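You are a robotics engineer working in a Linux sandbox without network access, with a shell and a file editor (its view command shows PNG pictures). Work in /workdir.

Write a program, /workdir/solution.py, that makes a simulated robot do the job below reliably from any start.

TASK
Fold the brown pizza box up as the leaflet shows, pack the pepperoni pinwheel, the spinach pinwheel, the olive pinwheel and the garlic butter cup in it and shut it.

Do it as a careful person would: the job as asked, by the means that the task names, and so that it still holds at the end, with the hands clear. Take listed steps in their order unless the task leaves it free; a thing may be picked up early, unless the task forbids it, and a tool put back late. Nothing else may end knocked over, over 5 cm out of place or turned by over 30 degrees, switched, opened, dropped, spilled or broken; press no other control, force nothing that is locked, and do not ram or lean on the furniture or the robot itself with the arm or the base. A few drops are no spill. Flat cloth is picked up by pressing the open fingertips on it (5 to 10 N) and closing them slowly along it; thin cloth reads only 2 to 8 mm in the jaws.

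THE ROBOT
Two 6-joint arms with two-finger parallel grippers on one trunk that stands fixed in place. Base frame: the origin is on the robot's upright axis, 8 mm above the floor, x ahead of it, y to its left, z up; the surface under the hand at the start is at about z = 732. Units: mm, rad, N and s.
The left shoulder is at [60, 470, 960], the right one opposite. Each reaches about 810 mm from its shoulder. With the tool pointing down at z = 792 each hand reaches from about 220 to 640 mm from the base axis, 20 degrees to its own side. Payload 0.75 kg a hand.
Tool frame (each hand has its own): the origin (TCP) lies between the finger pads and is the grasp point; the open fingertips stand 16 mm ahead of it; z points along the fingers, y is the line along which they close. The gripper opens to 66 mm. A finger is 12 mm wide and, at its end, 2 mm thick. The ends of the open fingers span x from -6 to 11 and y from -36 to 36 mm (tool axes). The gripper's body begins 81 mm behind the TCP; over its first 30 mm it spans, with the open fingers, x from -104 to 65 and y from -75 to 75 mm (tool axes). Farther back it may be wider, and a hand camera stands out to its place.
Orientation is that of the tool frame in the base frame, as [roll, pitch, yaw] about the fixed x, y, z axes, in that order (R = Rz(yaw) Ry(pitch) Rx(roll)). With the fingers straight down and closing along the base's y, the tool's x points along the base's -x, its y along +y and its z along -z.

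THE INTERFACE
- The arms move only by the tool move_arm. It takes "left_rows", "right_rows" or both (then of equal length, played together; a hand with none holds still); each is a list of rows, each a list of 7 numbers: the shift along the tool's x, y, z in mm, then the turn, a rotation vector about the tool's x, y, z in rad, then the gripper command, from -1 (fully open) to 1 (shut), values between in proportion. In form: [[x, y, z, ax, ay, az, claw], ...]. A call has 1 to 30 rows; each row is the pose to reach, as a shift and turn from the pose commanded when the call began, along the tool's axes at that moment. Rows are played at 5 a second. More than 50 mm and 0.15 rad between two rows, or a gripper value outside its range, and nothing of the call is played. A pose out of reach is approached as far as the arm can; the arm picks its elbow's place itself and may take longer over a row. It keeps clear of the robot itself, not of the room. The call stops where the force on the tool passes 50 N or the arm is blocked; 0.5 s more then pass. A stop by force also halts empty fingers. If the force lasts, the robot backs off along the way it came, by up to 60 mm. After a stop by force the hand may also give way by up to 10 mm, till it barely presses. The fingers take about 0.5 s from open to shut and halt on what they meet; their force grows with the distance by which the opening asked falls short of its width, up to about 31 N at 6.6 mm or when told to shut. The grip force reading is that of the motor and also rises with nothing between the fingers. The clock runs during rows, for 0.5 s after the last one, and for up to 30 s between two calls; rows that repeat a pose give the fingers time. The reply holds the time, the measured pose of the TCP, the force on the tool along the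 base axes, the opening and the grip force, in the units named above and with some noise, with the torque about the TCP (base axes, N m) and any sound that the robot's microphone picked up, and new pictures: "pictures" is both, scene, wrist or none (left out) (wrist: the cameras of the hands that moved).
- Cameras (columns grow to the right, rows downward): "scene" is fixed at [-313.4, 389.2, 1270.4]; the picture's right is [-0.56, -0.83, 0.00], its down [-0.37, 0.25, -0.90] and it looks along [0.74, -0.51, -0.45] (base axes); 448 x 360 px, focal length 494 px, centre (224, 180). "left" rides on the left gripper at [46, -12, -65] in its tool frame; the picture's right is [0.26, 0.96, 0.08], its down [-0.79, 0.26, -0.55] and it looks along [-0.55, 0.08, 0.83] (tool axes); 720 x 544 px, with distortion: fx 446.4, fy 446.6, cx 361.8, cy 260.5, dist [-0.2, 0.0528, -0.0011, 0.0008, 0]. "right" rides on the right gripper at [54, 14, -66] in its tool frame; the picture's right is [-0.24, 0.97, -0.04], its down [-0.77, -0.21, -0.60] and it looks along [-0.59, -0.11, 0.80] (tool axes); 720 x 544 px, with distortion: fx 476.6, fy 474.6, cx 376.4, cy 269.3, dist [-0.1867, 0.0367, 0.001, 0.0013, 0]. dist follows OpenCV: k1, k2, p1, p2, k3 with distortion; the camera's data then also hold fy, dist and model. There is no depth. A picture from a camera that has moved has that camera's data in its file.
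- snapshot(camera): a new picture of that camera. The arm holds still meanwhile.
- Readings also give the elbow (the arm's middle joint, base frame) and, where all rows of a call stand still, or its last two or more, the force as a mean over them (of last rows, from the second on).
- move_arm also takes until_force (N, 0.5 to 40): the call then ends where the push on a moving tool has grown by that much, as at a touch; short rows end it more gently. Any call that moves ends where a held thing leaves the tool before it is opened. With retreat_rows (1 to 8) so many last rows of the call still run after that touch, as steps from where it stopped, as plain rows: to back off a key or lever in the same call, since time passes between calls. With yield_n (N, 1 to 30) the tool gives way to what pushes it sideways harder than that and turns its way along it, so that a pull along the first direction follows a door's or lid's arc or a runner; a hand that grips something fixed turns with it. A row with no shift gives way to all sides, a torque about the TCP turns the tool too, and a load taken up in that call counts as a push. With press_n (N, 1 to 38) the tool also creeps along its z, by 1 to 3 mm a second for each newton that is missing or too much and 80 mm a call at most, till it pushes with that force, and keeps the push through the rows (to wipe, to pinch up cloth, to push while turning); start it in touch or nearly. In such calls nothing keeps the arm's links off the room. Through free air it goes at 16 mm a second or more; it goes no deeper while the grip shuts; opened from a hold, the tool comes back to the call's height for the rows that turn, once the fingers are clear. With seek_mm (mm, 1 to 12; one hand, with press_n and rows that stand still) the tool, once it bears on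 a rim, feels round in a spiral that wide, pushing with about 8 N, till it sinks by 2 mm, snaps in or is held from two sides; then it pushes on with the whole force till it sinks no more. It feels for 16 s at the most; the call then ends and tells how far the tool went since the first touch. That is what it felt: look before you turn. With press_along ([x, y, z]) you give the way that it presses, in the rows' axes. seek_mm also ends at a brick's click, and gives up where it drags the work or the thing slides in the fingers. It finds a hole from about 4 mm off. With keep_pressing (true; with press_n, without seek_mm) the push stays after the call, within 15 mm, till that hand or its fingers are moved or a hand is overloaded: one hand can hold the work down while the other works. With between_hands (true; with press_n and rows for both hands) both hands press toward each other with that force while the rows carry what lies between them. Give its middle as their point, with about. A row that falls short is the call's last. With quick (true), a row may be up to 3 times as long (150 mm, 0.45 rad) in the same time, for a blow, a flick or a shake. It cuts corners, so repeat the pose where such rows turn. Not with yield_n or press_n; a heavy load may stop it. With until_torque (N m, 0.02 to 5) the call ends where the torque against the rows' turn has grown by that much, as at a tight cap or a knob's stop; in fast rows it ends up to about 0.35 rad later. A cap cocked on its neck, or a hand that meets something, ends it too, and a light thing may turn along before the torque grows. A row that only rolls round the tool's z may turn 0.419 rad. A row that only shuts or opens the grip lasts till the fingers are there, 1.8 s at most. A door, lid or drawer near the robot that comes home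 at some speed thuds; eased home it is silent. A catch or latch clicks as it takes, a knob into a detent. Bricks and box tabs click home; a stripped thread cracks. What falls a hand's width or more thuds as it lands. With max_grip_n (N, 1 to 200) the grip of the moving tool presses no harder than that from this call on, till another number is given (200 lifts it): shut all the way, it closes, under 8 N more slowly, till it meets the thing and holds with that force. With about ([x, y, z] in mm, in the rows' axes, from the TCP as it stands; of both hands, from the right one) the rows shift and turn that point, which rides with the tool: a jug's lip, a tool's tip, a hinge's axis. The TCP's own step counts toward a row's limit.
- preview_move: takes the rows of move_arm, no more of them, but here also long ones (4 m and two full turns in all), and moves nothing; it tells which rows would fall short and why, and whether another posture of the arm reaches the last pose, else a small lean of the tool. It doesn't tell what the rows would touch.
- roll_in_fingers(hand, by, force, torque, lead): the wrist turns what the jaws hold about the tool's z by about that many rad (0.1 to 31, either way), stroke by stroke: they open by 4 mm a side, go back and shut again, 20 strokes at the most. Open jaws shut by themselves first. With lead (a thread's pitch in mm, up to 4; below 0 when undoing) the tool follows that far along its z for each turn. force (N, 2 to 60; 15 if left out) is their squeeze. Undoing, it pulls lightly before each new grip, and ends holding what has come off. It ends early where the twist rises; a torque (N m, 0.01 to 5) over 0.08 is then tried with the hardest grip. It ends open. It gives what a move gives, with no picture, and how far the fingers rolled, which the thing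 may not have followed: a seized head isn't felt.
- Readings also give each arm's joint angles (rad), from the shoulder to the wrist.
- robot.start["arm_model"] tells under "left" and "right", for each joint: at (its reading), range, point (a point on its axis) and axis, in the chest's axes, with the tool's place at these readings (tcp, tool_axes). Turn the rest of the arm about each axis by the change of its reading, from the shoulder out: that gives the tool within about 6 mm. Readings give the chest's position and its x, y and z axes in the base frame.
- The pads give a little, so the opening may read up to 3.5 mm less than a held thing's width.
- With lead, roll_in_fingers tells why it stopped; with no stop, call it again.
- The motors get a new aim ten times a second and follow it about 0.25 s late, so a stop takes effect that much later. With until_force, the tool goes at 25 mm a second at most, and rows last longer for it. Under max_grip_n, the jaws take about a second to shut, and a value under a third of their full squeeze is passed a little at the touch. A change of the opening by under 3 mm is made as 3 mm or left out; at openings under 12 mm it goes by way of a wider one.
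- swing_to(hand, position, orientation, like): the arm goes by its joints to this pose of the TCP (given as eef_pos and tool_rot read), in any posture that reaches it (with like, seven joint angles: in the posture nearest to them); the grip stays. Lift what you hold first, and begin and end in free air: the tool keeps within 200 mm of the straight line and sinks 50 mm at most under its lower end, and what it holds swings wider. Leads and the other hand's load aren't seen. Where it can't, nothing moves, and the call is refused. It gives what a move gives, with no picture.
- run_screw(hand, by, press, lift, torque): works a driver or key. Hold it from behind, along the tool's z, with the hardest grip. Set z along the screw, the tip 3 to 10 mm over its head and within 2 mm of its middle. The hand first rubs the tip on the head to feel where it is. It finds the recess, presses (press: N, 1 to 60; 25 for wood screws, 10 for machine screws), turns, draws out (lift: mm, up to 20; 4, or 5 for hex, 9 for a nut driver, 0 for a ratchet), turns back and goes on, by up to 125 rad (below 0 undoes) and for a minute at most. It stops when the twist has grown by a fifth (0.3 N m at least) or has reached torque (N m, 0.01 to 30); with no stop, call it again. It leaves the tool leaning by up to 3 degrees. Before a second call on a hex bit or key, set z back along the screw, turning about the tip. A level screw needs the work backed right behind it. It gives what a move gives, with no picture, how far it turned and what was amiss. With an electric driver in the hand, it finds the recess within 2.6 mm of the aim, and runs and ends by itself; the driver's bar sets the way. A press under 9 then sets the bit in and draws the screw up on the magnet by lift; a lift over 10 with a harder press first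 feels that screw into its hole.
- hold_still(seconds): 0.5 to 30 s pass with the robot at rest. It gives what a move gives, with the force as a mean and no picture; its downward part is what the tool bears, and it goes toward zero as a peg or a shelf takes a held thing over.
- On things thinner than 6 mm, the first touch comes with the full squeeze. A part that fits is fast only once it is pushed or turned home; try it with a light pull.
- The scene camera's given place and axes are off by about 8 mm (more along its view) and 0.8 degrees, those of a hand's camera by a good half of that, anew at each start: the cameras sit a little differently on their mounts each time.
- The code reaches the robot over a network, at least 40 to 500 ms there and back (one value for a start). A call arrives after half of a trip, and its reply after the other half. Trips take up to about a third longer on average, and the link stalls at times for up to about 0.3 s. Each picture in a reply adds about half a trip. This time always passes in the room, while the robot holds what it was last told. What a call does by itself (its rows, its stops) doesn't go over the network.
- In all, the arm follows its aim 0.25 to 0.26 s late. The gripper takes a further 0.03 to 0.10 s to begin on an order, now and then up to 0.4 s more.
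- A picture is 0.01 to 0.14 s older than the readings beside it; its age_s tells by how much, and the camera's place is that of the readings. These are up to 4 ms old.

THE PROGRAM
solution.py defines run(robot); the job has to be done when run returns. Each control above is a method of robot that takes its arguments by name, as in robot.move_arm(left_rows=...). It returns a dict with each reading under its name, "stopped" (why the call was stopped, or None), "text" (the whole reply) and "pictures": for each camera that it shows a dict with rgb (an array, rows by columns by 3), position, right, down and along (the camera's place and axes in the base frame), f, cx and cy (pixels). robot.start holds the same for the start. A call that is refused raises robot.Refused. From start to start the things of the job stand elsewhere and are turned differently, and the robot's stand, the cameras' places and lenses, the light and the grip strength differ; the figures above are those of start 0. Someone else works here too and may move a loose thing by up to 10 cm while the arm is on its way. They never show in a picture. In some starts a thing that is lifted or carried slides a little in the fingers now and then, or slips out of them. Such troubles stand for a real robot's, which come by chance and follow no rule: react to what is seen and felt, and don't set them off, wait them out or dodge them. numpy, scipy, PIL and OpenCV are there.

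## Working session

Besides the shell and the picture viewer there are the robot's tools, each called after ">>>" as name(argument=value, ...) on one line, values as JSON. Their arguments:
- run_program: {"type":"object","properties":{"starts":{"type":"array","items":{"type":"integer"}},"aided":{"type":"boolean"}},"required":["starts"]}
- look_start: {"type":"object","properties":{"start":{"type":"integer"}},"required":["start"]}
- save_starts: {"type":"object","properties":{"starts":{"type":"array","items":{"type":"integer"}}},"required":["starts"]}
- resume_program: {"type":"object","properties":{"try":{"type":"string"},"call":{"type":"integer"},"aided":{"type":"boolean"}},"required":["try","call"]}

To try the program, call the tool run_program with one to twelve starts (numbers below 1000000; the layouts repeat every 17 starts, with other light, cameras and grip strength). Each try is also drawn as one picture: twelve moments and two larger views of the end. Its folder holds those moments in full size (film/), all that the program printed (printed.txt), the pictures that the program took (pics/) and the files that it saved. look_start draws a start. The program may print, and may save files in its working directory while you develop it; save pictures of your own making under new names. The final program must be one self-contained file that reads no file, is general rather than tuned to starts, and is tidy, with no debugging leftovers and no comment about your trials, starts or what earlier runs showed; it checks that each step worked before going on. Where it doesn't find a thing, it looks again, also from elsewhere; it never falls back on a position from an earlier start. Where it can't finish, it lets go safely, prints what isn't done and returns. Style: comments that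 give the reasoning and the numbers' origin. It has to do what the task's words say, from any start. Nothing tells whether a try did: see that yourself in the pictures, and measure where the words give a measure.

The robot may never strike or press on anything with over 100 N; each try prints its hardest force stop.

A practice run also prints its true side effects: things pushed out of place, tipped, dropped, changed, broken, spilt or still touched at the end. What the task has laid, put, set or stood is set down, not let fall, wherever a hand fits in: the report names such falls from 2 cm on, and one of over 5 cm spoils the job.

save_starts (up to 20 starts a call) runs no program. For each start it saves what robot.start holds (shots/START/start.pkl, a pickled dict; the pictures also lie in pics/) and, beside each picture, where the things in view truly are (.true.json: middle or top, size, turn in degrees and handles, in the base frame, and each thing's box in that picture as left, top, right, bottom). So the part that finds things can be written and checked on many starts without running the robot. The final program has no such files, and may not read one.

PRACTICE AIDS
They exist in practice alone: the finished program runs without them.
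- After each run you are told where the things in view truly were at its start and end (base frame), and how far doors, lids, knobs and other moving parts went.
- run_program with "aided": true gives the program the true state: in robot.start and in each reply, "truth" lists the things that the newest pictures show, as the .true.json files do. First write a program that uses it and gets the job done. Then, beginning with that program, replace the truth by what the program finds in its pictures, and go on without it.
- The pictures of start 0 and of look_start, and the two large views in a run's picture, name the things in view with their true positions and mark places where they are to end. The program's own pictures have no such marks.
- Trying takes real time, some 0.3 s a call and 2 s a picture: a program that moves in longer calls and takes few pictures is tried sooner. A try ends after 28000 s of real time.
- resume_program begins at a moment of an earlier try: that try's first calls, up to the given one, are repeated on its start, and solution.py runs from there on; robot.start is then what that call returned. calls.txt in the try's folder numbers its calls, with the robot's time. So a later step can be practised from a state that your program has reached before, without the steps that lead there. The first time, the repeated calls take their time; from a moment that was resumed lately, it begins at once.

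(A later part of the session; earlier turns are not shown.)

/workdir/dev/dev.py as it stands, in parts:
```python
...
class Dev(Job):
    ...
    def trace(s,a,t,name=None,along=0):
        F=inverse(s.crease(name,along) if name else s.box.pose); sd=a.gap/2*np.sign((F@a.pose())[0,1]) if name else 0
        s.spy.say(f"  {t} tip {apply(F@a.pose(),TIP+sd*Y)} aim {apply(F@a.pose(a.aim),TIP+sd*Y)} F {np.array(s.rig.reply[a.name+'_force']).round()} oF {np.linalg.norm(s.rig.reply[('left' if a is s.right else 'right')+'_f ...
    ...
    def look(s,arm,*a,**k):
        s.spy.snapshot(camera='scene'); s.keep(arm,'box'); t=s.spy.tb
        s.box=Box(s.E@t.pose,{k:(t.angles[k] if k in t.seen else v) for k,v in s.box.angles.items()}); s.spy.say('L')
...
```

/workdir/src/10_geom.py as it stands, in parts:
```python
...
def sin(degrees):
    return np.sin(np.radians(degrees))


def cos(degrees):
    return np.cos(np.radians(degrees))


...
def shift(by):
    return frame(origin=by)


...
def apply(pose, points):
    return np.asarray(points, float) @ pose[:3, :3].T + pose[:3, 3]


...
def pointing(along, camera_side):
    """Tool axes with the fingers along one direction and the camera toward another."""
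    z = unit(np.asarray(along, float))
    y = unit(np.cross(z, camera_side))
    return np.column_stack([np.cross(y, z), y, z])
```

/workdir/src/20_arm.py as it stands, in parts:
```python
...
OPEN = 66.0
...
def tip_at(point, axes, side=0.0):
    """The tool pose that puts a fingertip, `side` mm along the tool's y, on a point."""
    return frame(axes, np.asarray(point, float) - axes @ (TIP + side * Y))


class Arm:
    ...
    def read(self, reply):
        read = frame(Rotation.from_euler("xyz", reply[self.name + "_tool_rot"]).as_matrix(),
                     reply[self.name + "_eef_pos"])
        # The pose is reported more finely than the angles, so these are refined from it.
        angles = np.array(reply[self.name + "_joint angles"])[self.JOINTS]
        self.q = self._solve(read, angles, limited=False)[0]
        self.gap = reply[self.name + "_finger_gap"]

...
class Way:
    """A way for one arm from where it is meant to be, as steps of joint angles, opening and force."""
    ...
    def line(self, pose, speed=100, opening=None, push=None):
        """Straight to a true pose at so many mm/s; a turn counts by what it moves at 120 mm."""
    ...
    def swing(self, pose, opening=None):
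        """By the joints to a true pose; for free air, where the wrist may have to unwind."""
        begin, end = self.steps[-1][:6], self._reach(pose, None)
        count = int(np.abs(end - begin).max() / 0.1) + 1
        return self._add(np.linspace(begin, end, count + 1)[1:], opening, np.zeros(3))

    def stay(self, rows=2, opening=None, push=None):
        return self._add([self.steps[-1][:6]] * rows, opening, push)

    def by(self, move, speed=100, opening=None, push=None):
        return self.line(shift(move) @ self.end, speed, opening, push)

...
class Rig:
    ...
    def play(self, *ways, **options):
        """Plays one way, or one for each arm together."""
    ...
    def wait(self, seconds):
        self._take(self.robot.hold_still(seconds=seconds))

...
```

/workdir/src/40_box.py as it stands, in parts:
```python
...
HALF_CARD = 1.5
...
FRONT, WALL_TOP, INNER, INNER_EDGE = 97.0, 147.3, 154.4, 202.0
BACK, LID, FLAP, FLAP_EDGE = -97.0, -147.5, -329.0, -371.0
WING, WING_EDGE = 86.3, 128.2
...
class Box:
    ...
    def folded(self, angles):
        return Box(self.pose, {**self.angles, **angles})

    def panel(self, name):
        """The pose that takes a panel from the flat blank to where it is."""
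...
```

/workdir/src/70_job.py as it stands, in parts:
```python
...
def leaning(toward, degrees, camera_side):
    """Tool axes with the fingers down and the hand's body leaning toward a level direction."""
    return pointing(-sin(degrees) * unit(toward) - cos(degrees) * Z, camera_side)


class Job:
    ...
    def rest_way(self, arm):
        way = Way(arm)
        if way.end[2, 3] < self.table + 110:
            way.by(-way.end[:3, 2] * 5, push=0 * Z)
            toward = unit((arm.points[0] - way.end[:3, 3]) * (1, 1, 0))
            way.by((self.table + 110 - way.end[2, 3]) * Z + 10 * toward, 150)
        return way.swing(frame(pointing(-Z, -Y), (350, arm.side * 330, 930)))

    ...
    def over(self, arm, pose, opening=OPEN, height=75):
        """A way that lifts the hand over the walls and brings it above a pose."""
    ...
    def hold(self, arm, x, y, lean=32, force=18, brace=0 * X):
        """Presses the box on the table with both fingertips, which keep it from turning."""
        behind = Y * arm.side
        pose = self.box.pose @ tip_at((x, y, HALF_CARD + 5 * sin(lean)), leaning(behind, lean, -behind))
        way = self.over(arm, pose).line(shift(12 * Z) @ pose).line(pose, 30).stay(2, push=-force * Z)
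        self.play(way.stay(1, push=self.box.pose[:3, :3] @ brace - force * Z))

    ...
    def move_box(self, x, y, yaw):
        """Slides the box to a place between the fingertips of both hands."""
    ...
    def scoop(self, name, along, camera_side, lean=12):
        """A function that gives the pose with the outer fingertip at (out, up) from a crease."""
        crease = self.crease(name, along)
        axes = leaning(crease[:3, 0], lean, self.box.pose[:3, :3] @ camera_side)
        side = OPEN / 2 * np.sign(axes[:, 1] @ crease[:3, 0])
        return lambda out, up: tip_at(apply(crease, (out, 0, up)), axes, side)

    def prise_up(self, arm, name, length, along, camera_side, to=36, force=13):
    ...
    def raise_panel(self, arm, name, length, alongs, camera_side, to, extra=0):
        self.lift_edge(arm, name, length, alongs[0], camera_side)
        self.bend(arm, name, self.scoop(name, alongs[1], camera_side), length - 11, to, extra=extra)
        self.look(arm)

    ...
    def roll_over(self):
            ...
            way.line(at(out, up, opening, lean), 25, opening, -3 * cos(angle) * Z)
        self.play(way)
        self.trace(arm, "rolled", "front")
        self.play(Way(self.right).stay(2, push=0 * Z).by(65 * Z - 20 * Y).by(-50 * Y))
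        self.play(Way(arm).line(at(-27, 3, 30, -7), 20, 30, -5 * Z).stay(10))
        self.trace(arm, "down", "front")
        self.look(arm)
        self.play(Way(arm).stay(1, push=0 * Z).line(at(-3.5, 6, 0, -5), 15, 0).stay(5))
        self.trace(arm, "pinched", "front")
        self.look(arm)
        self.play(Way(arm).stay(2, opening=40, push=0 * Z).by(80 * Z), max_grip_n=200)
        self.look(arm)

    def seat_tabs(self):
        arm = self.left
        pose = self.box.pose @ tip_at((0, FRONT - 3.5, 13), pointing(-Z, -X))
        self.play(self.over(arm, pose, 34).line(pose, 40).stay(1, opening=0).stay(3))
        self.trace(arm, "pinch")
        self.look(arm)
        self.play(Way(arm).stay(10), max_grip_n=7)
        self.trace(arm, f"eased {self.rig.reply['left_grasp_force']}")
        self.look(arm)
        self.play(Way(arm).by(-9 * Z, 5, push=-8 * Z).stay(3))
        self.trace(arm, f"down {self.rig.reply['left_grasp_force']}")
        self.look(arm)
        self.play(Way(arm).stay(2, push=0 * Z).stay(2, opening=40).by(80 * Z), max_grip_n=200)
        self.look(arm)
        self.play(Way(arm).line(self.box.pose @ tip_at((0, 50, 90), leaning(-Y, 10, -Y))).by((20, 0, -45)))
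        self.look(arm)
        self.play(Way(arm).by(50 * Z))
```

```bash
cd /workdir && python3 - <<'E'
s=open('src/70_job.py').read()
i=s.index('        self.trace(arm, "pinched", "front")')
s=s[:i]+'''        self.trace(arm, "pinched", "front")
        self.rig.heard = ""
        for _ in range(3):
            self.play(Way(arm).stay(1, opening=16, push=0 * Z).line(at(-11.5, 20, 16, 0), 30).stay(1).stay(1, opening=0).stay(2),
                      max_grip_n=200)
            self.play(Way(arm).stay(3).by(-14 * Z, 8, push=-8 * Z).stay(3), max_grip_n=9)
            self.trace(arm, "stroked", "front")
            if "click" in self.rig.heard:
                break
        self.play(Way(arm).stay(2, push=0 * Z).stay(2, opening=40).by(80 * Z), max_grip_n=200)
        self.seat_tabs()

    def seat_tabs(self):
        arm = self.left
        self.look(arm)
        pose = self.box.pose @ tip_at((0, FRONT - 5, 53), pointing(-Z, -Y))
        self.play(self.over(arm, pose, 40).line(pose, 30).stay(3, push=-16 * Z).stay(8))
        self.trace(arm, "seated")
        self.play(Way(arm).stay(3, push=0 * Z).by(40 * Z))

    def fold_wings(self):
        for name, side, x, place in (("far wing", 1, -25, (370, 140, 0)), ("near wing", -1, 15, (400 + self.outward, 175, 0))):
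            self.move_box(*place)
            self.hold(self.left, x, -200, lean=24, brace=6 * side * X)
            self.raise_panel(self.right, name, WING_EDGE - WING, (-270, -296), Y, 152)

    def fold_flap(self):
        self.play(self.rest_way(self.right))
        self.hold(self.left, 15, -195, lean=24, brace=-6 * Y)
        self.raise_panel(self.right, "flap", FLAP - FLAP_EDGE, (0, -35), -X, 160)

    def raise_back(self):
        arm, length = self.right, BACK - FLAP + HALF_CARD
        self.move_box(400, 40, 0)
        self.hold(self.left, 0, 15, brace=-6 * Y)
        self.play(self.over(arm, self.scoop("back", 0, -X)(length, 0)))
        self.look(arm)
        self.prise_up(arm, "back", length, 0, -X, to=7, force=9)
        at = self.scoop("back", 0, -X, 38)
        self.play(Way(arm).line(at(227 * cos(13), 227 * sin(13)), 30, push=0 * Z))
        self.look(arm)
        way = Way(arm)
        for angle in range(18, 91, 8):
            way.line(at(208 * cos(angle), 208 * sin(angle)), 70)
        self.play(way.line(at(-25, 205), 50))
        self.rig.wait(8)
        self.trace(arm, "back up", "back")
        self.look(arm)
        way = Way(arm)
        for radius, angle in ((208, 85), (208, 70), (208, 55), (212, 40), (300, 36)):
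            way.line(at(radius * cos(angle), radius * sin(angle)))
        self.play(way)
        self.box.angles["back"] = 50
        self.look(arm)

    def shut(self):
        arm, crease = self.right, self.crease("back", 0)
        pose = self.box.pose @ tip_at((0, FRONT + 1, 54), leaning(Y, 25, -Y))
        self.play(self.over(self.left, pose).line(shift(12 * Z) @ pose).line(pose, 30).stay(2, push=-10 * Z))

        def at(radius, angle, lean, centre=0):
            axes = leaning(crease[:3, 0], lean, -X)
            return tip_at(apply(crease, (radius * cos(angle), 0, centre + radius * sin(angle))), axes,
                          -OPEN / 2 * np.sign(axes[:, 1] @ crease[:3, 0]))

        way = Way(arm).line(at(260, 32, 50))
        for radius, angle in ((210, 36), (205, 45), (200, 55), (190, 65), (180, 75), (172, 83), (165, 90)):
            way.line(at(radius, angle, np.interp(angle, (60, 90), (50, 36))), 60)
        self.play(way)
        self.look(self.left)
        for angle in (105, 120, 130, 140, 150, 160, 170, 176, 179):
            self.play(Way(arm).line(at(110, angle, 30, 50.5), 40))
            self.trace(arm, f"shut {angle}")
            self.look(self.left)
        self.play(self.rest_way(self.left))
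        self.play(Way(arm).stay(3, push=-12 * Z))
        self.rig.wait(10)
        self.trace(arm, "pressed")
        self.look(self.left)
        self.play(Way(arm).stay(3, push=0 * Z).by(100 * Z - 40 * Y, 40))
        self.look(arm)
        self.play(self.rest_way(arm))
        self.rig.wait(10)
        self.look(arm)
'''
open('src/70_job.py','w').write(s)
E
./mk seat_tabs,fold_wings,fold_flap,raise_back,shut 040_start7 seat_tabs && ./mock | uniq
```

```text
resume runs/040_start7 256
seat_tabs
   seat_tabs:882 <module>:48  l:front l:inner l:top
   seat_tabs:884 <module>:48  l:front l:inner l:top
fold_wings
   move_box:678 fold_wings:888  l:front l:inner l:top r:flap r:lid
   move_box:682 fold_wings:888  l:front r:flap
   hold:646 fold_wings:889  l:lid
   lift_edge:766 raise_panel:778  l:lid
   prise_up:717 lift_edge:771 {'leaf': 3.95} l:lid r:fW
   prise_up:718 lift_edge:771  l:lid r:fW
   prise_up:722 lift_edge:771  l:lid r:fW
   lift_edge:773 raise_panel:778  l:lid
   bend:746 raise_panel:779 {'hands': 20.28} l:lid r:fW
   bend:762 raise_panel:779 {'hands': 20.28} l:lid
   move_box:666 fold_wings:888  l:lid
   move_box:678 fold_wings:888  l:fS l:front l:inner l:top r:fW r:flap
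   move_box:682 fold_wings:888  l:front r:flap
   hold:646 fold_wings:889  l:lid
   lift_edge:766 raise_panel:778  l:lid
   prise_up:717 lift_edge:771 {'roll': 2.96} l:lid r:nW
   prise_up:718 lift_edge:771 {'roll': 2.94} l:lid r:nW
   prise_up:722 lift_edge:771  l:lid r:nW
   lift_edge:773 raise_panel:778  l:lid
   bend:746 raise_panel:779 {'hands': 11.95} l:lid r:nW
   bend:762 raise_panel:779 {'hands': 11.95} l:lid
fold_flap
   fold_flap:893 <module>:48  l:lid
   hold:646 fold_flap:894  l:lid
   lift_edge:766 raise_panel:778  l:lid
   prise_up:717 lift_edge:771  l:lid r:flap
   prise_up:718 lift_edge:771 {'leaf': -7.24} l:lid r:flap
   prise_up:722 lift_edge:771 {'leaf': 4.12} l:lid r:flap
   lift_edge:773 raise_panel:778  l:lid
   bend:746 raise_panel:779 {'hands': 5.4} l:lid r:flap
   bend:762 raise_panel:779 {'hands': 5.4} l:lid
raise_back
   move_box:666 raise_back:899 {'hands': 24.4} l:lid
   move_box:678 raise_back:899 {'box': 11.01} l:fFE l:front l:inner l:top r:flap r:lid
   move_box:682 raise_back:899  l:front r:flap r:lid
   hold:646 raise_back:900  l:inner l:top
   raise_back:901 <module>:48  l:inner l:top
   prise_up:717 raise_back:903  l:inner l:top r:flap r:lid
   prise_up:718 raise_back:903  l:inner l:top r:flap r:lid
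   prise_up:722 raise_back:903  l:inner l:top r:flap r:lid
   raise_back:905 <module>:48  l:inner l:top r:flap
   raise_back:910 <module>:48  l:inner l:top
   raise_back:917 <module>:48  l:inner l:top
shut
   shut:924 <module>:48  l:front l:inner l:top
   shut:934 <module>:48 {'box': 0.04} l:front l:inner l:top r:flap r:lid
   shut:937 <module>:48 {'box': 0.04} l:front l:inner l:top r:flap
   shut:937 <module>:48 {'box': 1.14} l:front l:inner l:top
   shut:937 <module>:48  l:front l:inner l:top
   shut:940 <module>:48  l:front l:inner l:top
   shut:947 <module>:48 {'box': 0.17} r:flap r:lid
seconds 277.6
```

```bash
cd /workdir && python3 - <<'E'
s=open('src/70_job.py').read()
s=s.replace("self.hold(self.left, x, -200, lean=24,","self.hold(self.left, x, -192, lean=26,").replace("(-270, -296), Y, 152","(-262, -298), Y, 152")
s=s.replace("self.hold(self.left, 15, -195, lean=24,","self.hold(self.left, 10, -184, lean=28,").replace("(0, -35), -X, 160","(0, -50), -X, 160")
s=s.replace("self.hold(self.left, 0, 15, brace","self.hold(self.left, 0, 0, brace")
s=s.replace("""        self.play(way)
        self.look(self.left)
        for angle in (105, 120, 130, 140, 150, 160, 170, 176, 179):
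""","""        self.play(way)
        self.box.angles["back"] = 90
        self.look(self.left)
        for angle in (105, 120, 130, 140, 150, 160, 170, 176, 179):
            self.box.angles["lid"] = angle - 90
""")
open('src/70_job.py','w').write(s)
s=open('mock').read().replace("(515+.72*","(515+2*s.outward+.72*"); open('mock','w').write(s)
E
./mk seat_tabs,fold_wings,fold_flap,raise_back,shut 040_start7 seat_tabs && ./mock | uniq | grep -E '\{|FAIL|sec'
```

```text
resume runs/040_start7 256
   bend:746 raise_panel:779 {'hands': 27.95} l:lid r:fW
   bend:762 raise_panel:779 {'hands': 27.95} l:lid
   prise_up:717 lift_edge:771 {'roll': 2.96} l:lid r:nW
   prise_up:718 lift_edge:771 {'roll': 2.95} l:lid r:nW
   bend:746 raise_panel:779 {'hands': 22.64} l:lid r:nW
   bend:762 raise_panel:779 {'hands': 22.64} l:lid
   bend:746 raise_panel:779 {'hands': 22.49} l:lid r:flap
   bend:762 raise_panel:779 {'hands': 22.49} l:lid
   move_box:678 raise_back:899 {'box': 11.01} l:fFE l:front l:inner l:top r:flap r:lid
   shut:934 <module>:48 {'box': 0.04} l:front l:inner l:top r:flap r:lid
seconds 277.4
```

>>> resume_program(try="runs/040_start7", call=256, aided=true)

```text
start 7: the program ran to its end; ended at 1035 s after 153 calls; force stops 0; side effects: none; picture: runs/041_start7/film.png
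truly, at the start (base frame, mm): brown pizza box middle [450.0, -235.0, 743.0], turned 176.0 degrees; pepperoni pinwheel middle [432.0, 153.0, 752.0], turned 10.0 degrees; brown pizza box inside top [450.0, -237.0, 745.0], turned 176.0 degrees; spinach pinwheel middle [550.0, 144.0, 752.0], turned 178.0 degrees; olive pinwheel middle [624.0, 138.0, 752.0], turned 91.0 degrees; garlic butter cup middle [331.0, 94.0, 752.0], turned -84.0 degrees; brown pizza box right side middle [333.0, -227.0, 743.0], turned to 0.0 degrees (shut 90.0, open 0.0); brown pizza box back wall middle [441.0, -357.0, 743.0], turned to -0.0 degrees (shut 90.0, open 0.0); brown pizza box front wall middle [459.0, -113.0, 743.0], turned to -0.0 degrees (shut 90.0, open 0.0); brown pizza box left side middle [567.0, -244.0, 743.0], turned to 0.0 degrees (shut 90.0, open 0.0); brown pizza box right back ear middle [325.0, -348.0, 743.0], turned to 0.0 degrees (shut 90.0, open 0.0); brown pizza box right front ear middle [342.0, -105.0, 743.0], turned to -0.0 degrees (shut 90.0, open 0.0); brown pizza box wall top middle [461.0, -85.0, 743.0], turned to -0.0 degrees (shut 90.0, open 0.0); brown pizza box left back ear middle [558.0, -365.0, 743.0], turned to 0.0 degrees (shut 90.0, open 0.0); brown pizza box inner wall middle [463.0, -56.0, 743.0], turned to 0.0 degrees (shut 90.0, open 0.0); brown pizza box left front ear middle [576.0, -122.0, 743.0], turned to -0.0 degrees (shut 90.0, open 0.0)
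truly, at the end (base frame, mm): brown pizza box middle [408.0, 52.0, 743.0], turned -179.0 degrees; pepperoni pinwheel middle [573.0, 386.0, 752.0], turned 41.0 degrees; brown pizza box inside top [408.0, 51.0, 745.0], turned -179.0 degrees; spinach pinwheel middle [490.0, 386.0, 752.0], turned -160.0 degrees; olive pinwheel middle [411.0, 387.0, 752.0], turned 138.0 degrees; garlic butter cup middle [574.0, 471.0, 752.0], turned -31.0 degrees; brown pizza box wall top middle [406.0, 146.0, 795.0], turned to 85.6 degrees (shut 90.0, open 0.0); brown pizza box inner wall middle [406.0, 142.0, 770.0], turned to 93.6 degrees (shut 90.0, open 0.0); brown pizza box lid middle [410.0, -65.0, 874.0], turned to 46.0 degrees (shut 90.0, open 0.0); brown pizza box right lid wing middle [322.0, -47.0, 875.0], turned to 87.9 degrees (shut 90.0, open 0.0); brown pizza box lid flap middle [410.0, -33.0, 962.0], turned to 90.2 degrees (shut 90.0, open 0.0); brown pizza box right side middle [316.0, 50.0, 769.0], turned to 89.0 degrees (shut 90.0, open 0.0); brown pizza box back wall middle [410.0, -60.0, 763.0], turned to 51.0 degrees (shut 90.0, open 0.0); brown pizza box left lid wing middle [499.0, -43.0, 875.0], turned to 82.5 degrees (shut 90.0, open 0.0); brown pizza box right back ear middle [346.0, -44.0, 769.0], turned to 86.4 degrees (shut 90.0, open 0.0); brown pizza box left side middle [500.0, 54.0, 769.0], turned to 89.0 degrees (shut 90.0, open 0.0)
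truly, parts that move: brown pizza box right side turns from 90 (shut) to 0 (open) degrees: 0 at the start, 0 to 89 on the way, 89 at the end; brown pizza box back wall turns from 90 (shut) to 0 (open) degrees: -0 at the start, -0.5 to 91.4 on the way, 51 at the end; brown pizza box front wall turns from 90 (shut) to 0 (open) degrees: -0 at the start, -0 to 90.5 on the way, 89.4 at the end; brown pizza box left side turns from 90 (shut) to 0 (open) degrees: 0 at the start, 0 to 89.5 on the way, 89 at the end; brown pizza box right back ear turns from 90 (shut) to 0 (open) degrees: 0 at the start, 0 to 88.8 on the way, 86.4 at the end; brown pizza box right front ear turns from 90 (shut) to 0 (open) degrees: -0 at the start, -0 to -0 on the way, -0 at the end; brown pizza box wall top turns from 90 (shut) to 0 (open) degrees: -0 at the start, -0 to 85.6 on the way, 85.6 at the end; brown pizza box left back ear turns from 90 (shut) to 0 (open) degrees: 0 at the start, 0 to 84 on the way, 84 at the end
```

```bash
cd /workdir && ./pr . 250 | sed -E 's/ (front|top|inner|fS|nS|fFE|nFE)[=?][0-9-]+//g'
```

```text
== runs/041_start7
STEP seat_tabs call 258
[4 650s] L | 393 4 744 yaw 1 fBE=83 nBE=83
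[5 657s] seated tip [0.3 94.8 51.3] aim [-0. 92. 53.] F [-0. 0. 19.] oF 7 gap 40 | 393 4 744 yaw 1 fBE=83 nBE=83
STEP fold_wings call 263
[9 660s] L | 393 4 744 yaw 1 fBE=83 nBE=83
[12 676s] moved tip [10.6 -335.2 -0.1] aim [15. -338.2 3. ] F [-5. -9. 4.] oF 4 gap 66 | 372 142 744 yaw -1 fBE?83 nBE?83
[12 676s] moved tip [14.1 70.2 15.1] aim [15. 69.9 15.5] F [3. -1. 2.] oF 11 gap 66 | 372 142 744 yaw -1 fBE?83 nBE?83
[15 679s] L | 372 143 744 yaw -0 fBE=83 nBE?83
[20 695s] L | 372 143 744 yaw -0 fBE=83 nBE=83
[24 715s] prised tip [32.9 -8.8 20.8] aim [34. -4.8 22.3] F [18. 3. -3.] oF 25 gap 66 | 374 142 744 yaw -1 fBE=83 fW=37 nBE=83
[28 720s] L | 374 142 744 yaw -1 fBE=83 fW=18 nBE=83
[30 736s] pushed to 152 tip [-25.7 -297.2 19.9] aim [-26.6 -298. 15.8] F [6. 3. 4.] oF 25 gap 66 | 375 141 744 yaw -1 fBE=83 fW=139 nBE=83
[33 738s] L | 375 141 744 yaw -1 fBE=83 fW=82 nBE=83
[35 738s] L | 375 141 744 yaw -1 fBE=83 fW=82 nBE=83
[38 756s] moved tip [14.9 -335.9 0.3] aim [15. -338.2 3. ] F [-7. -7. 3.] oF 12 gap 66 | 437 176 744 yaw 0 fBE?83 fW=82 nBE?83
[38 756s] moved tip [15.9 69.3 15.9] aim [15. 69.9 15.5] F [-9. 3. 7.] oF 10 gap 66 | 437 176 744 yaw 0 fBE?83 fW=82 nBE?83
[41 758s] L | 437 177 744 yaw 0 fBE=83 fW=82 nBE?83
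[46 775s] L | 437 177 744 yaw 0 fBE?83 fW=82 nBE=83
[50 794s] prised tip [34.6 8.9 15.7] aim [34. 4.8 22.3] F [-9. -1. -7.] oF 24 gap 66 | 437 177 744 yaw 1 fBE?83 fW=82 nBE=83 nW=29
[54 800s] L | 437 177 744 yaw 1 fBE?83 fW=82 nBE=83 nW=13
[56 816s] pushed to 152 tip [-28. 297.6 15.4] aim [-26.6 298. 15.8] F [-4. -4. 5.] oF 26 gap 66 | 437 177 744 yaw 1 fBE?83 fW=82 nBE=83 nW=148
[59 818s] L | 436 177 744 yaw 1 fBE?83 fW=82 nBE=83 nW=88
STEP fold_flap call 316
[66 839s] L | 437 177 744 yaw 1 fBE?83 fW=82 nBE=83 nW=88
[70 858s] prised tip [33. 2.5 21.5] aim [34.1 4.8 22.4] F [-2. -10. -2.] oF 26 gap 66 | 437 177 744 yaw 1 flap=40 fBE?83 fW=82 nBE=83 nW=88
[74 864s] L | 437 177 744 yaw 1 flap=20 fBE?83 fW=82 nBE=83 nW=88
[76 880s] pushed to 160 tip [-29.2 -51.1 10.1] aim [-28.6 -50. 12. ] F [-3. -4. 4.] oF 24 gap 66 | 437 177 744 yaw 1 flap=157 fBE?83 fW=82 nBE=83 nW=88
[79 882s] L | 437 177 744 yaw 1 flap=94 fBE?83 fW=82 nBE=83 nW=88
STEP raise_back call 336
[82 884s] L | 437 177 744 yaw 1 flap=94 fBE?83 fW=82 nBE=83 nW=88
[85 902s] moved tip [11.8 -297.5 0.5] aim [15. -297.7 3. ] F [7. 2. -1.] oF 12 gap 66 | 399 38 744 yaw 1 flap=93 fBE?83 fW=82 nBE?83 nW=88
[85 902s] moved tip [10.3 66.8 15.2] aim [15. 69.9 15.5] F [-4. 9. 7.] oF 7 gap 66 | 399 38 744 yaw 1 flap=93 fBE?83 fW=82 nBE?83 nW=88
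[88 904s] L | 399 38 744 yaw 1 flap=93 fBE=83 fW=82 nBE?83 nW=88
[93 916s] L | 399 37 743 yaw 1 flap=93 fBE?83 fW=82 nBE=83 nW?88
[97 936s] prised tip [229.3 5.1 28.5] aim [231.2 4.8 25.9] F [-2. -10. -3.] oF 25 gap 66 | 400 38 746 yaw 2 lid=7 flap=95 fBE?83 fW=82 nBE?83 nW=88
[100 939s] L | 400 38 750 yaw 2 lid=7 flap=94 fBE?83 fW=82 nBE?83 nW=88
[103 957s] back up tip [-22.6 -1.1 197.1] aim [-23.9 -0.9 197.8] F [-6. -6. -0.] oF 21 gap 66 | 400 38 743 yaw 2 back=79 lid=22 flap=94 fBE?83 fW?82 nBE=89 nW?88
[105 957s] L | 400 38 743 yaw 2 back=79 lid=22 flap=94 fBE?83 fW?82 nBE?89 nW=88
[108 962s] L | 400 37 743 yaw 2 back=34 lid?9 flap=94 fBE=84 fW?82 nBE=84 nW?88
STEP shut call 365
[113 975s] L | 400 39 743 yaw 2 back?77 lid=17 flap=94 fBE?84 fW=82 nBE?84 nW=88
[114 978s] shut 105 tip [-2.4 -99.9 139.3] aim [-1.8 -98.9 140.3] F [-6. -6. -0.] oF 2 gap 66 | 400 39 743 yaw 1 back?77 lid=18 flap=94 fBE?84 fW=82 nBE?84 nW=88
[116 978s] L | 400 39 743 yaw 1 back=87 lid=18 flap=94 fBE?84 fW=82 nBE?84 nW=88
[117 980s] shut 120 tip [0.1 -74.2 128.6] aim [-0.8 -72.6 128.9] F [-5. -6. 0.] oF 3 gap 66 | 400 39 744 yaw 1 back=90 lid=27 flap=94 fBE?84 fW=82 nBE?84 nW=88
[119 980s] L | 400 39 743 yaw 1 back=90 lid=28 flap=94 fBE?84 fW=82 nBE?84 nW=88
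[120 982s] shut 130 tip [-0.9 -57.9 118. ] aim [-1.6 -56.8 117.9] F [-4. -6. 2.] oF 2 gap 66 | 400 39 743 yaw 1 back=90 lid=37 flap=94 fBE?84 fW=82 nBE?84 nW=88
[122 982s] L | 400 39 743 yaw 1 back=90 lid=38 flap=94 fBE?84 fW=82 nBE?84 nW=88
[123 985s] shut 140 tip [-0.9 -43.3 105.2] aim [-1.6 -43.3 104.7] F [-6. -8. 2.] oF 2 gap 66 | 400 39 743 yaw 1 back=90 lid=47 flap=94 fBE?84 fW=86 nBE?84 nW=88
[125 985s] L | 400 39 743 yaw 1 back=90 lid=47 flap=94 fBE?84 fW=86 nBE?84 nW=88
[126 987s] shut 150 tip [-0.9 -31.9 90.2] aim [-1.6 -32.3 89. ] F [-5. -7. 3.] oF 2 gap 66 | 400 39 743 yaw 1 back=90 lid=57 flap=94 fBE?84 fW=87 nBE?84 nW=88
[128 987s] L | 400 39 743 yaw 1 back=90 lid=57 flap=94 fBE?84 fW=87 nBE?84 nW=88
[129 990s] shut 160 tip [-0.3 -23.8 76.1] aim [-1.6 -24.2 71.6] F [-6. -10. 7.] oF 3 gap 66 | 401 41 743 yaw 2 back=90 lid=76 flap=94 fBE?84 fW=87 nBE?84 nW=88
[131 990s] L | 401 41 743 yaw 2 back=90 lid=76 flap=94 fBE?84 fW=87 nBE?84 nW=88
[132 992s] shut 170 tip [4.4 -19.3 76.7] aim [-1.9 -20.4 53.1] F [-11. -21. 21.] oF 7 gap 66 | 405 46 743 yaw 2 back=91 lid=76 flap=95 fBE?84 fW=87 nBE?84 nW=88
[134 992s] L | 405 46 743 yaw 2 back=91 lid=76 flap=96 fBE?84 fW=87 nBE?84 nW=88
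[135 994s] shut 176 tip [3.2 -21.1 76.9] aim [-6.7 -23.9 41.7] F [-12. -24. 28.] oF 8 gap 66 | 408 48 743 yaw 2 back=91 lid=75 flap=96 fBE?84 fW=87 nBE?84 nW=88
[137 994s] L | 408 48 743 yaw 2 back=91 lid=75 flap=96 fBE?84 fW=87 nBE?84 nW=88
[138 996s] shut 179 tip [1.9 -23. 77.1] aim [-9.8 -26.4 35.9] F [-13. -26. 31.] oF 11 gap 66 | 410 50 743 yaw 2 back=91 lid=75 flap=96 fBE?84 fW=88 nBE?84 nW=88
[140 996s] L | 410 50 743 yaw 2 back=91 lid=75 flap=96 fBE?84 fW=88 nBE?84 nW=88
[143 1012s] pressed tip [2.2 -20.2 76.9] aim [-11.4 -27.4 35.9] F [-6. -14. 36.] oF 7 gap 64 | 412 55 743 yaw 2 back=91 lid=76 flap=96 fBE?84 fW=88 nBE?84 nW=88
[145 1012s] L | 412 55 743 yaw 2 back=91 lid=76 flap=96 fBE?84 fW=88 nBE?84 nW=88
[148 1017s] L | 408 52 744 yaw 1 back=68 lid=56 flap=90 fBE?84 fW=83 nBE?84 nW=88
[152 1033s] L | 408 52 743 yaw 1 back=51 lid=46 flap=90 fBE?84 fW=82 nBE=86 nW=88
[153 1035s] END | 408 52 743 yaw 1 back=51 lid=46 flap=90 fBE?84 fW=82 nBE=86 nW=88
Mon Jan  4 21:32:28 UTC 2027
```

```bash
cd /workdir && d=runs/041_start7; ./sheet 3 480 $d/v0381* $d/v0384* $d/v0387* $d/v0401* $d/v0404* $d/film/11*
```

```text
(no output)
```

View /workdir/v/sheet.png

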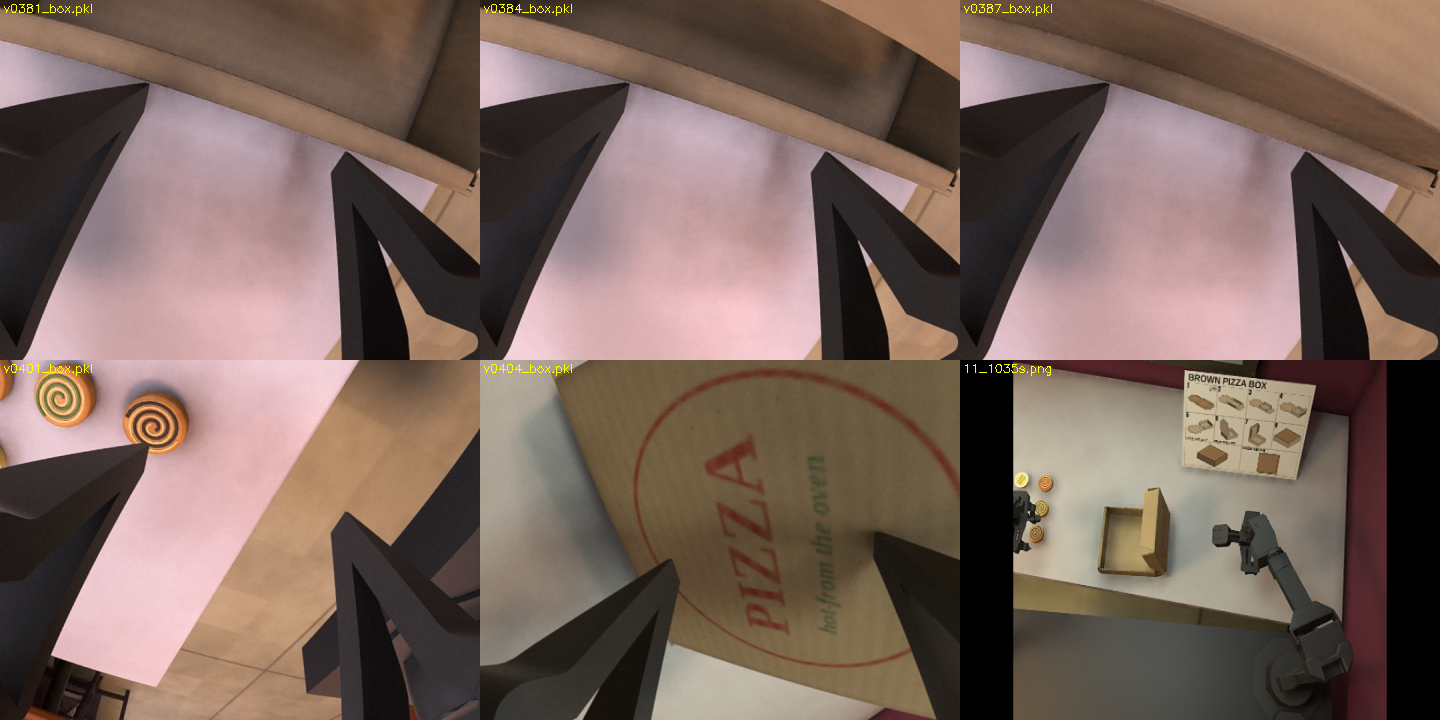

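```bash
cd /workdir && python3 - <<'E'
s=open('src/70_job.py').read()
i=s.index("    def shut(self)")
s=s[:i]+'''    def shut(self):
        arm, crease = self.right, self.crease("back", 0)

        def guide(y, up):
            return self.box.pose @ tip_at((0, y + 5, up), leaning(Y, 32, -Y))

        def at(radius, angle, lean, centre=0):
            axes = leaning(crease[:3, 0], lean, -X)
            return tip_at(apply(crease, (radius * cos(angle), 0, centre + radius * sin(angle))), axes,
                          -OPEN / 2 * np.sign(axes[:, 1] @ crease[:3, 0]))

        self.play(self.over(self.left, guide(FRONT + 8, 40)).line(guide(FRONT + 8, 40), 40).line(guide(FRONT + 2, 40), 30))
        way = Way(arm).swing(at(190, 62, 40)).line(at(172, 75, 38)).line(at(165, 90, 36), 40)
        self.box.angles.update(back=90, lid=70)
        for angle in (105, 120, 130, 140, 150, 157):
            way.line(at(110, angle, 30, 50.5), 40)
        self.play(way)
        self.look(self.left)
        self.play(Way(arm).line(at(110, 160, 30, 50.5), 20))
        self.trace(arm, "landed")
        self.look(self.left)
        self.play(Way(self.left).line(guide(FRONT + 8, 42)).line(guide(FRONT + 8, 63)).stay(1).line(guide(FRONT - 16, 63), 20))
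        self.trace(self.left, "tucked")
        self.look(self.left)
        self.play(Way(arm).line(at(110, 168, 14, 50.5), 20))
        self.trace(arm, "in")
        self.play(Way(self.left).line(guide(FRONT + 12, 63)).line(guide(FRONT + 10, 40)).line(guide(FRONT + 2, 40), 30))
        self.look(self.left)
        self.box.angles.update(lid=90)
        self.play(Way(arm).line(at(110, 179, 0, 50.5), 20))
        for force in (5, 12, 20):
            self.play(Way(arm).stay(3, push=3 * Y - force * Z).stay(10))
            self.trace(arm, f"pressed {force}")
            self.look(self.left)
        self.rig.wait(10)
        self.play(self.rest_way(self.left))
        self.play(Way(arm).stay(3, push=0 * Z).by(30 * Z, 10))
        self.look(arm)
'''
open('src/70_job.py','w').write(s)
E
./mk shut 041_start7 shut && ./mock | uniq
```

```text
resume runs/041_start7 409
shut
   shut:932 <module>:48  l:front l:nFE l:top
   shut:937 <module>:48  l:front l:nFE l:top r:lid
   shut:939 <module>:48  l:front l:nFE l:top r:lid
   shut:942 <module>:48  l:flap l:front l:nFE l:top r:lid
   shut:945 <module>:48  l:flap r:lid
   shut:947 <module>:48  l:flap l:front l:nFE l:top r:lid
  FAILED the right hand cannot reach [409.  33. 816.] [('shut', 950)]
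seconds 22.8
```

```bash
cd /workdir && python3 - <<'E'
s=open('src/70_job.py').read()
s=s.replace("""            return tip_at(apply(crease, (radius * cos(angle), 0, centre + radius * sin(angle))), axes,
                          -OPEN / 2 * np.sign(axes[:, 1] @ crease[:3, 0]))
""","""            return tip_at(apply(crease, (radius * cos(angle), 0, centre + radius * sin(angle))), axes)
""")
s=s.replace("Way(arm).swing(at(190, 62, 40)).line(at(172, 75, 38)).line(at(165, 90, 36), 40)","Way(arm).swing(at(190, 62, 48), 0).line(at(172, 75, 48)).line(at(165, 90, 48), 40)")
s=s.replace("for angle in (105, 120, 130, 140, 150, 157):\n            way.line(at(110, angle, 30, 50.5), 40)","for angle in (105, 120, 130, 140, 150, 160):\n            way.line(at(110, angle, np.interp(angle, (100, 130), (48, 30)), 50.5), 40)")
s=s.replace("at(110, 160, 30, 50.5), 20","at(110, 165.5, 30, 50.5), 20").replace("at(110, 168, 14, 50.5)","at(110, 171, 30, 50.5)").replace("at(110, 179, 0, 50.5)","at(110, 179, 30, 50.5)")
open('src/70_job.py','w').write(s)
E
./mk shut 041_start7 shut && ./mock | uniq | grep -E '\{|FAIL|sec'
```

```text
resume runs/041_start7 409
seconds 42.6
```

>>> resume_program(try="runs/041_start7", call=409, aided=true)

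```text
start 7: the program ran to its end; ended at 1053 s after 5 calls; force stops 1, the hardest at 50 N; side effects: side order front is still touched; side order lid is still touched; picture: runs/042_start7/film.png
truly, at the start (base frame, mm): brown pizza box middle [450.0, -235.0, 743.0], turned 176.0 degrees; pepperoni pinwheel middle [432.0, 153.0, 752.0], turned 10.0 degrees; brown pizza box inside top [450.0, -237.0, 745.0], turned 176.0 degrees; spinach pinwheel middle [550.0, 144.0, 752.0], turned 178.0 degrees; olive pinwheel middle [624.0, 138.0, 752.0], turned 91.0 degrees; garlic butter cup middle [331.0, 94.0, 752.0], turned -84.0 degrees; brown pizza box right side middle [333.0, -227.0, 743.0], turned to 0.0 degrees (shut 90.0, open 0.0); brown pizza box back wall middle [441.0, -357.0, 743.0], turned to -0.0 degrees (shut 90.0, open 0.0); brown pizza box front wall middle [459.0, -113.0, 743.0], turned to -0.0 degrees (shut 90.0, open 0.0); brown pizza box left side middle [567.0, -244.0, 743.0], turned to 0.0 degrees (shut 90.0, open 0.0); brown pizza box right back ear middle [325.0, -348.0, 743.0], turned to 0.0 degrees (shut 90.0, open 0.0); brown pizza box right front ear middle [342.0, -105.0, 743.0], turned to -0.0 degrees (shut 90.0, open 0.0); brown pizza box wall top middle [461.0, -85.0, 743.0], turned to -0.0 degrees (shut 90.0, open 0.0); brown pizza box left back ear middle [558.0, -365.0, 743.0], turned to 0.0 degrees (shut 90.0, open 0.0); brown pizza box inner wall middle [463.0, -56.0, 743.0], turned to 0.0 degrees (shut 90.0, open 0.0); brown pizza box left front ear middle [576.0, -122.0, 743.0], turned to -0.0 degrees (shut 90.0, open 0.0)
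truly, at the end (base frame, mm): brown pizza box middle [439.0, 74.0, 743.0], turned -175.0 degrees; pepperoni pinwheel middle [573.0, 386.0, 752.0], turned 41.0 degrees; spinach pinwheel middle [490.0, 386.0, 752.0], turned -160.0 degrees; olive pinwheel middle [411.0, 387.0, 752.0], turned 138.0 degrees; garlic butter cup middle [574.0, 471.0, 752.0], turned -31.0 degrees; brown pizza box wall top middle [430.0, 168.0, 795.0], turned to 85.6 degrees (shut 90.0, open 0.0); brown pizza box inner wall middle [431.0, 164.0, 770.0], turned to 93.6 degrees (shut 90.0, open 0.0); brown pizza box lid middle [443.0, 24.0, 862.0], turned to 55.8 degrees (shut 90.0, open 0.0); brown pizza box lid flap middle [436.0, 99.0, 918.0], turned to 90.2 degrees (shut 90.0, open 0.0); brown pizza box right lid wing middle [353.0, 34.0, 852.0], turned to 85.7 degrees (shut 90.0, open 0.0); brown pizza box right side middle [347.0, 66.0, 769.0], turned to 89.7 degrees (shut 90.0, open 0.0); brown pizza box back wall middle [448.0, -28.0, 768.0], turned to 74.8 degrees (shut 90.0, open 0.0); brown pizza box left side middle [530.0, 83.0, 769.0], turned to 89.1 degrees (shut 90.0, open 0.0)
truly, parts that move: brown pizza box right side turns from 90 (shut) to 0 (open) degrees: 0 at the start, 0 to 89.7 on the way, 89.7 at the end; brown pizza box back wall turns from 90 (shut) to 0 (open) degrees: -0 at the start, -0.1 to 91.4 on the way, 74.8 at the end; brown pizza box front wall turns from 90 (shut) to 0 (open) degrees: -0 at the start, -0 to 90.5 on the way, 89.4 at the end; brown pizza box left side turns from 90 (shut) to 0 (open) degrees: 0 at the start, 0 to 89.1 on the way, 89.1 at the end; brown pizza box right back ear turns from 90 (shut) to 0 (open) degrees: 0 at the start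, 0 to 109.7 on the way, 100.9 at the end; brown pizza box right front ear turns from 90 (shut) to 0 (open) degrees: -0 at the start, -0 to -0 on the way, -0 at the end; brown pizza box wall top turns from 90 (shut) to 0 (open) degrees: -0 at the start, -0 to 85.6 on the way, 85.6 at the end; brown pizza box left back ear turns from 90 (shut) to 0 (open) degrees: 0 at the start, 0 to 113.3 on the way, 87.9 at the end
```

```bash
cd /workdir && ./pr . 250 | sed -E 's/ (front|top|inner|fS|nS|fFE|nFE)[=?][0-9-]+//g'
```

```text
== runs/042_start7
STEP shut call 411
 # 5 ['stopped in row 21 (right hand): the force on the tool passed its limit at 50 N (the readings are from after the stop); the commanded pose is now the measured one']
Traceback (most recent call last):
 File "solution.py", line 1111, in run
 print('STEP',st,'call',j.spy.n+BASE); getattr(j,st)()
 ~~~~~~~~~~~~~^^
 File "solution.py", line 936, in shut
 self.play(way)
 ~~~~~~~~~^^^^^
 File "solution.py", line 308, in play
 self._take(self.robot.move_arm(**call, **options))
 ~~~~~~~~~~^^^^^^^^^^^^^^^^^^^^^^^^^^^^^^^^^^^^^^^^
 File "solution.py", line 263, in _take
 raise Failed(reply["stopped"] or "a pose was out of reach")
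<run_path>.Failed: stopped in row 21 (right hand): the force on the tool passed its limit at 50 N (the readings are from after the stop); the commanded pose is now the measured one
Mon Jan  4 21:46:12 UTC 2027
```

```bash
cd /workdir && d=runs/042_start7; ls $d/film; cat $d/calls.txt | tail -6 | cut -c1-200; ./sheet 3 480 $(for f in $(ls $d/film/* | tail -6); do echo $f@100,120,460,390; done)
```

```text
00_649s.png
01_687s.png
02_727s.png
03_727s.png
04_765s.png
05_807s.png
06_854s.png
07_902s.png
08_957s.png
09_957s.png
10_1012s.png
11_1053s.png
409 1035.3 s hold_still
410 1035.5 s snapshot
411 1036.0 s snapshot
412 1040.4 s move_arm
413 1047.2 s move_arm
414 1052.4 s move_arm
```

View /workdir/v/sheet.png

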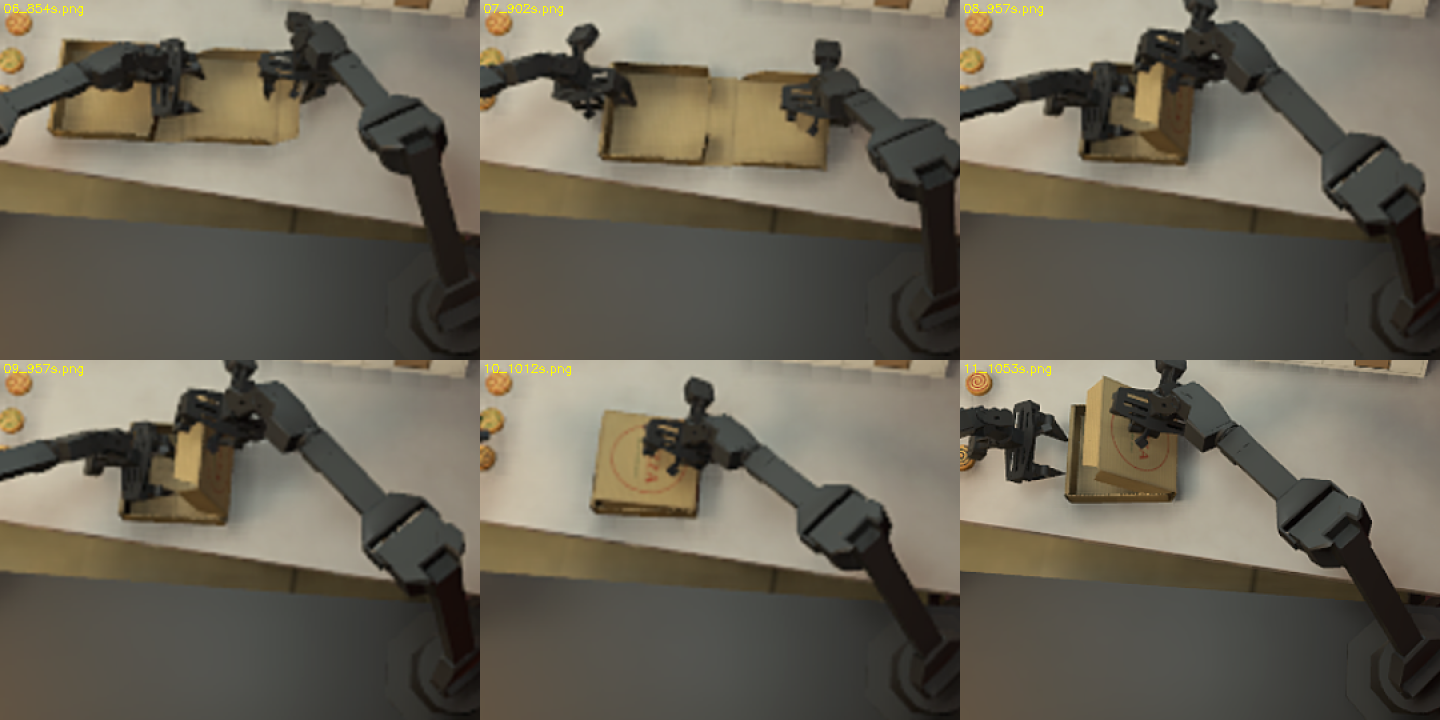

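```bash
cd /workdir && python3 - <<'E'
s=open('src/70_job.py').read()
i=s.index("        def at(radius, angle, lean, centre=0):"); j=s.index("        self.play(self.over(self.left, guide")
s=s[:i]+'''        def at(back, lid, along):
            point = apply(self.box.folded({"back": back, "lid": lid}).panel("lid"), (0, LID - along, -HALF_CARD - 1))
            return tip_at(point, leaning(crease[:3, 0], np.interp(back + lid, (95, 130), (50, 28)), -X))

'''+s[j:]
i=s.index("        way = Way(arm).swing(at(190"); j=s.index("        self.play(way)\n        self.look(self.left)")
s=s[:i]+'''        self.play(Way(arm).line(shift(-25 * Y + 10 * Z) @ at(30, 9, 215), opening=0).stay(2))
        way = Way(arm).line(at(30, 9, 190)).line(at(36, 9, 165), 50)
        for step in ((45, 12, 160), (55, 15, 150), (64, 18, 130), (72, 20, 95), (80, 22, 65), (90, 25, 60), (90, 40, 70),
                     (90, 55, 85), (90, 70, 100)):
            way.line(at(*step), 40)
        self.box.angles.update(back=90, lid=70)
'''+s[j:]
s=s.replace("at(110, 165.5, 30, 50.5)","at(90, 77, 100)").replace("at(110, 171, 30, 50.5)","at(90, 82, 100)").replace("at(110, 179, 30, 50.5)","at(90, 90, 102)")
open('src/70_job.py','w').write(s)
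E
./mk shut 041_start7 raise_back && ./mock | uniq | grep -E '\{|FAIL|sec'
```

```text
resume runs/041_start7 365
seconds 46.8
```

>>> resume_program(try="runs/041_start7", call=365, aided=true)

```text
start 7: the program ran to its end; ended at 1030 s after 34 calls; force stops 0; side effects: none; picture: runs/043_start7/film.png
truly, at the start (base frame, mm): brown pizza box middle [450.0, -235.0, 743.0], turned 176.0 degrees; pepperoni pinwheel middle [432.0, 153.0, 752.0], turned 10.0 degrees; brown pizza box inside top [450.0, -237.0, 745.0], turned 176.0 degrees; spinach pinwheel middle [550.0, 144.0, 752.0], turned 178.0 degrees; olive pinwheel middle [624.0, 138.0, 752.0], turned 91.0 degrees; garlic butter cup middle [331.0, 94.0, 752.0], turned -84.0 degrees; brown pizza box right side middle [333.0, -227.0, 743.0], turned to 0.0 degrees (shut 90.0, open 0.0); brown pizza box back wall middle [441.0, -357.0, 743.0], turned to -0.0 degrees (shut 90.0, open 0.0); brown pizza box front wall middle [459.0, -113.0, 743.0], turned to -0.0 degrees (shut 90.0, open 0.0); brown pizza box left side middle [567.0, -244.0, 743.0], turned to 0.0 degrees (shut 90.0, open 0.0); brown pizza box right back ear middle [325.0, -348.0, 743.0], turned to 0.0 degrees (shut 90.0, open 0.0); brown pizza box right front ear middle [342.0, -105.0, 743.0], turned to -0.0 degrees (shut 90.0, open 0.0); brown pizza box wall top middle [461.0, -85.0, 743.0], turned to -0.0 degrees (shut 90.0, open 0.0); brown pizza box left back ear middle [558.0, -365.0, 743.0], turned to 0.0 degrees (shut 90.0, open 0.0); brown pizza box inner wall middle [463.0, -56.0, 743.0], turned to 0.0 degrees (shut 90.0, open 0.0); brown pizza box left front ear middle [576.0, -122.0, 743.0], turned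 to -0.0 degrees (shut 90.0, open 0.0)
truly, at the end (base frame, mm): pepperoni pinwheel middle [573.0, 386.0, 752.0], turned 41.0 degrees; spinach pinwheel middle [490.0, 386.0, 752.0], turned -160.0 degrees; olive pinwheel middle [411.0, 387.0, 752.0], turned 138.0 degrees; garlic butter cup middle [574.0, 471.0, 752.0], turned -31.0 degrees; brown pizza box lid middle [401.0, 35.0, 791.0], turned to 92.0 degrees (shut 90.0, open 0.0); brown pizza box wall top middle [398.0, 133.0, 795.0], turned to 85.5 degrees (shut 90.0, open 0.0); brown pizza box left side middle [492.0, 42.0, 769.0], turned to 89.5 degrees (shut 90.0, open 0.0); brown pizza box lid flap middle [398.0, 124.0, 767.0], turned to 93.8 degrees (shut 90.0, open 0.0); brown pizza box right lid wing middle [313.0, 35.0, 771.0], turned to 88.0 degrees (shut 90.0, open 0.0); brown pizza box inner wall middle [398.0, 129.0, 770.0], turned to 93.6 degrees (shut 90.0, open 0.0); brown pizza box back wall middle [403.0, -57.0, 769.0], turned to 90.1 degrees (shut 90.0, open 0.0); brown pizza box right side middle [309.0, 37.0, 769.0], turned to 89.5 degrees (shut 90.0, open 0.0); brown pizza box front wall middle [398.0, 136.0, 769.0], turned to 89.5 degrees (shut 90.0, open 0.0)
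truly, parts that move: brown pizza box right side turns from 90 (shut) to 0 (open) degrees: 0 at the start, 0 to 89.5 on the way, 89.5 at the end; brown pizza box back wall turns from 90 (shut) to 0 (open) degrees: -0 at the start, -0.1 to 90.5 on the way, 90.1 at the end; brown pizza box front wall turns from 90 (shut) to 0 (open) degrees: -0 at the start, -0 to 89.9 on the way, 89.5 at the end; brown pizza box left side turns from 90 (shut) to 0 (open) degrees: 0 at the start, 0 to 89.5 on the way, 89.5 at the end; brown pizza box right back ear turns from 90 (shut) to 0 (open) degrees: 0 at the start, 0 to 88.8 on the way, 84 at the end; brown pizza box right front ear turns from 90 (shut) to 0 (open) degrees: -0 at the start, -0 to -0 on the way, -0 at the end; brown pizza box wall top turns from 90 (shut) to 0 (open) degrees: -0 at the start, -0 to 85.6 on the way, 85.5 at the end; brown pizza box left back ear turns from 90 (shut) to 0 (open) degrees: 0 at the start, 0 to 84 on the way, 84 at the end
```

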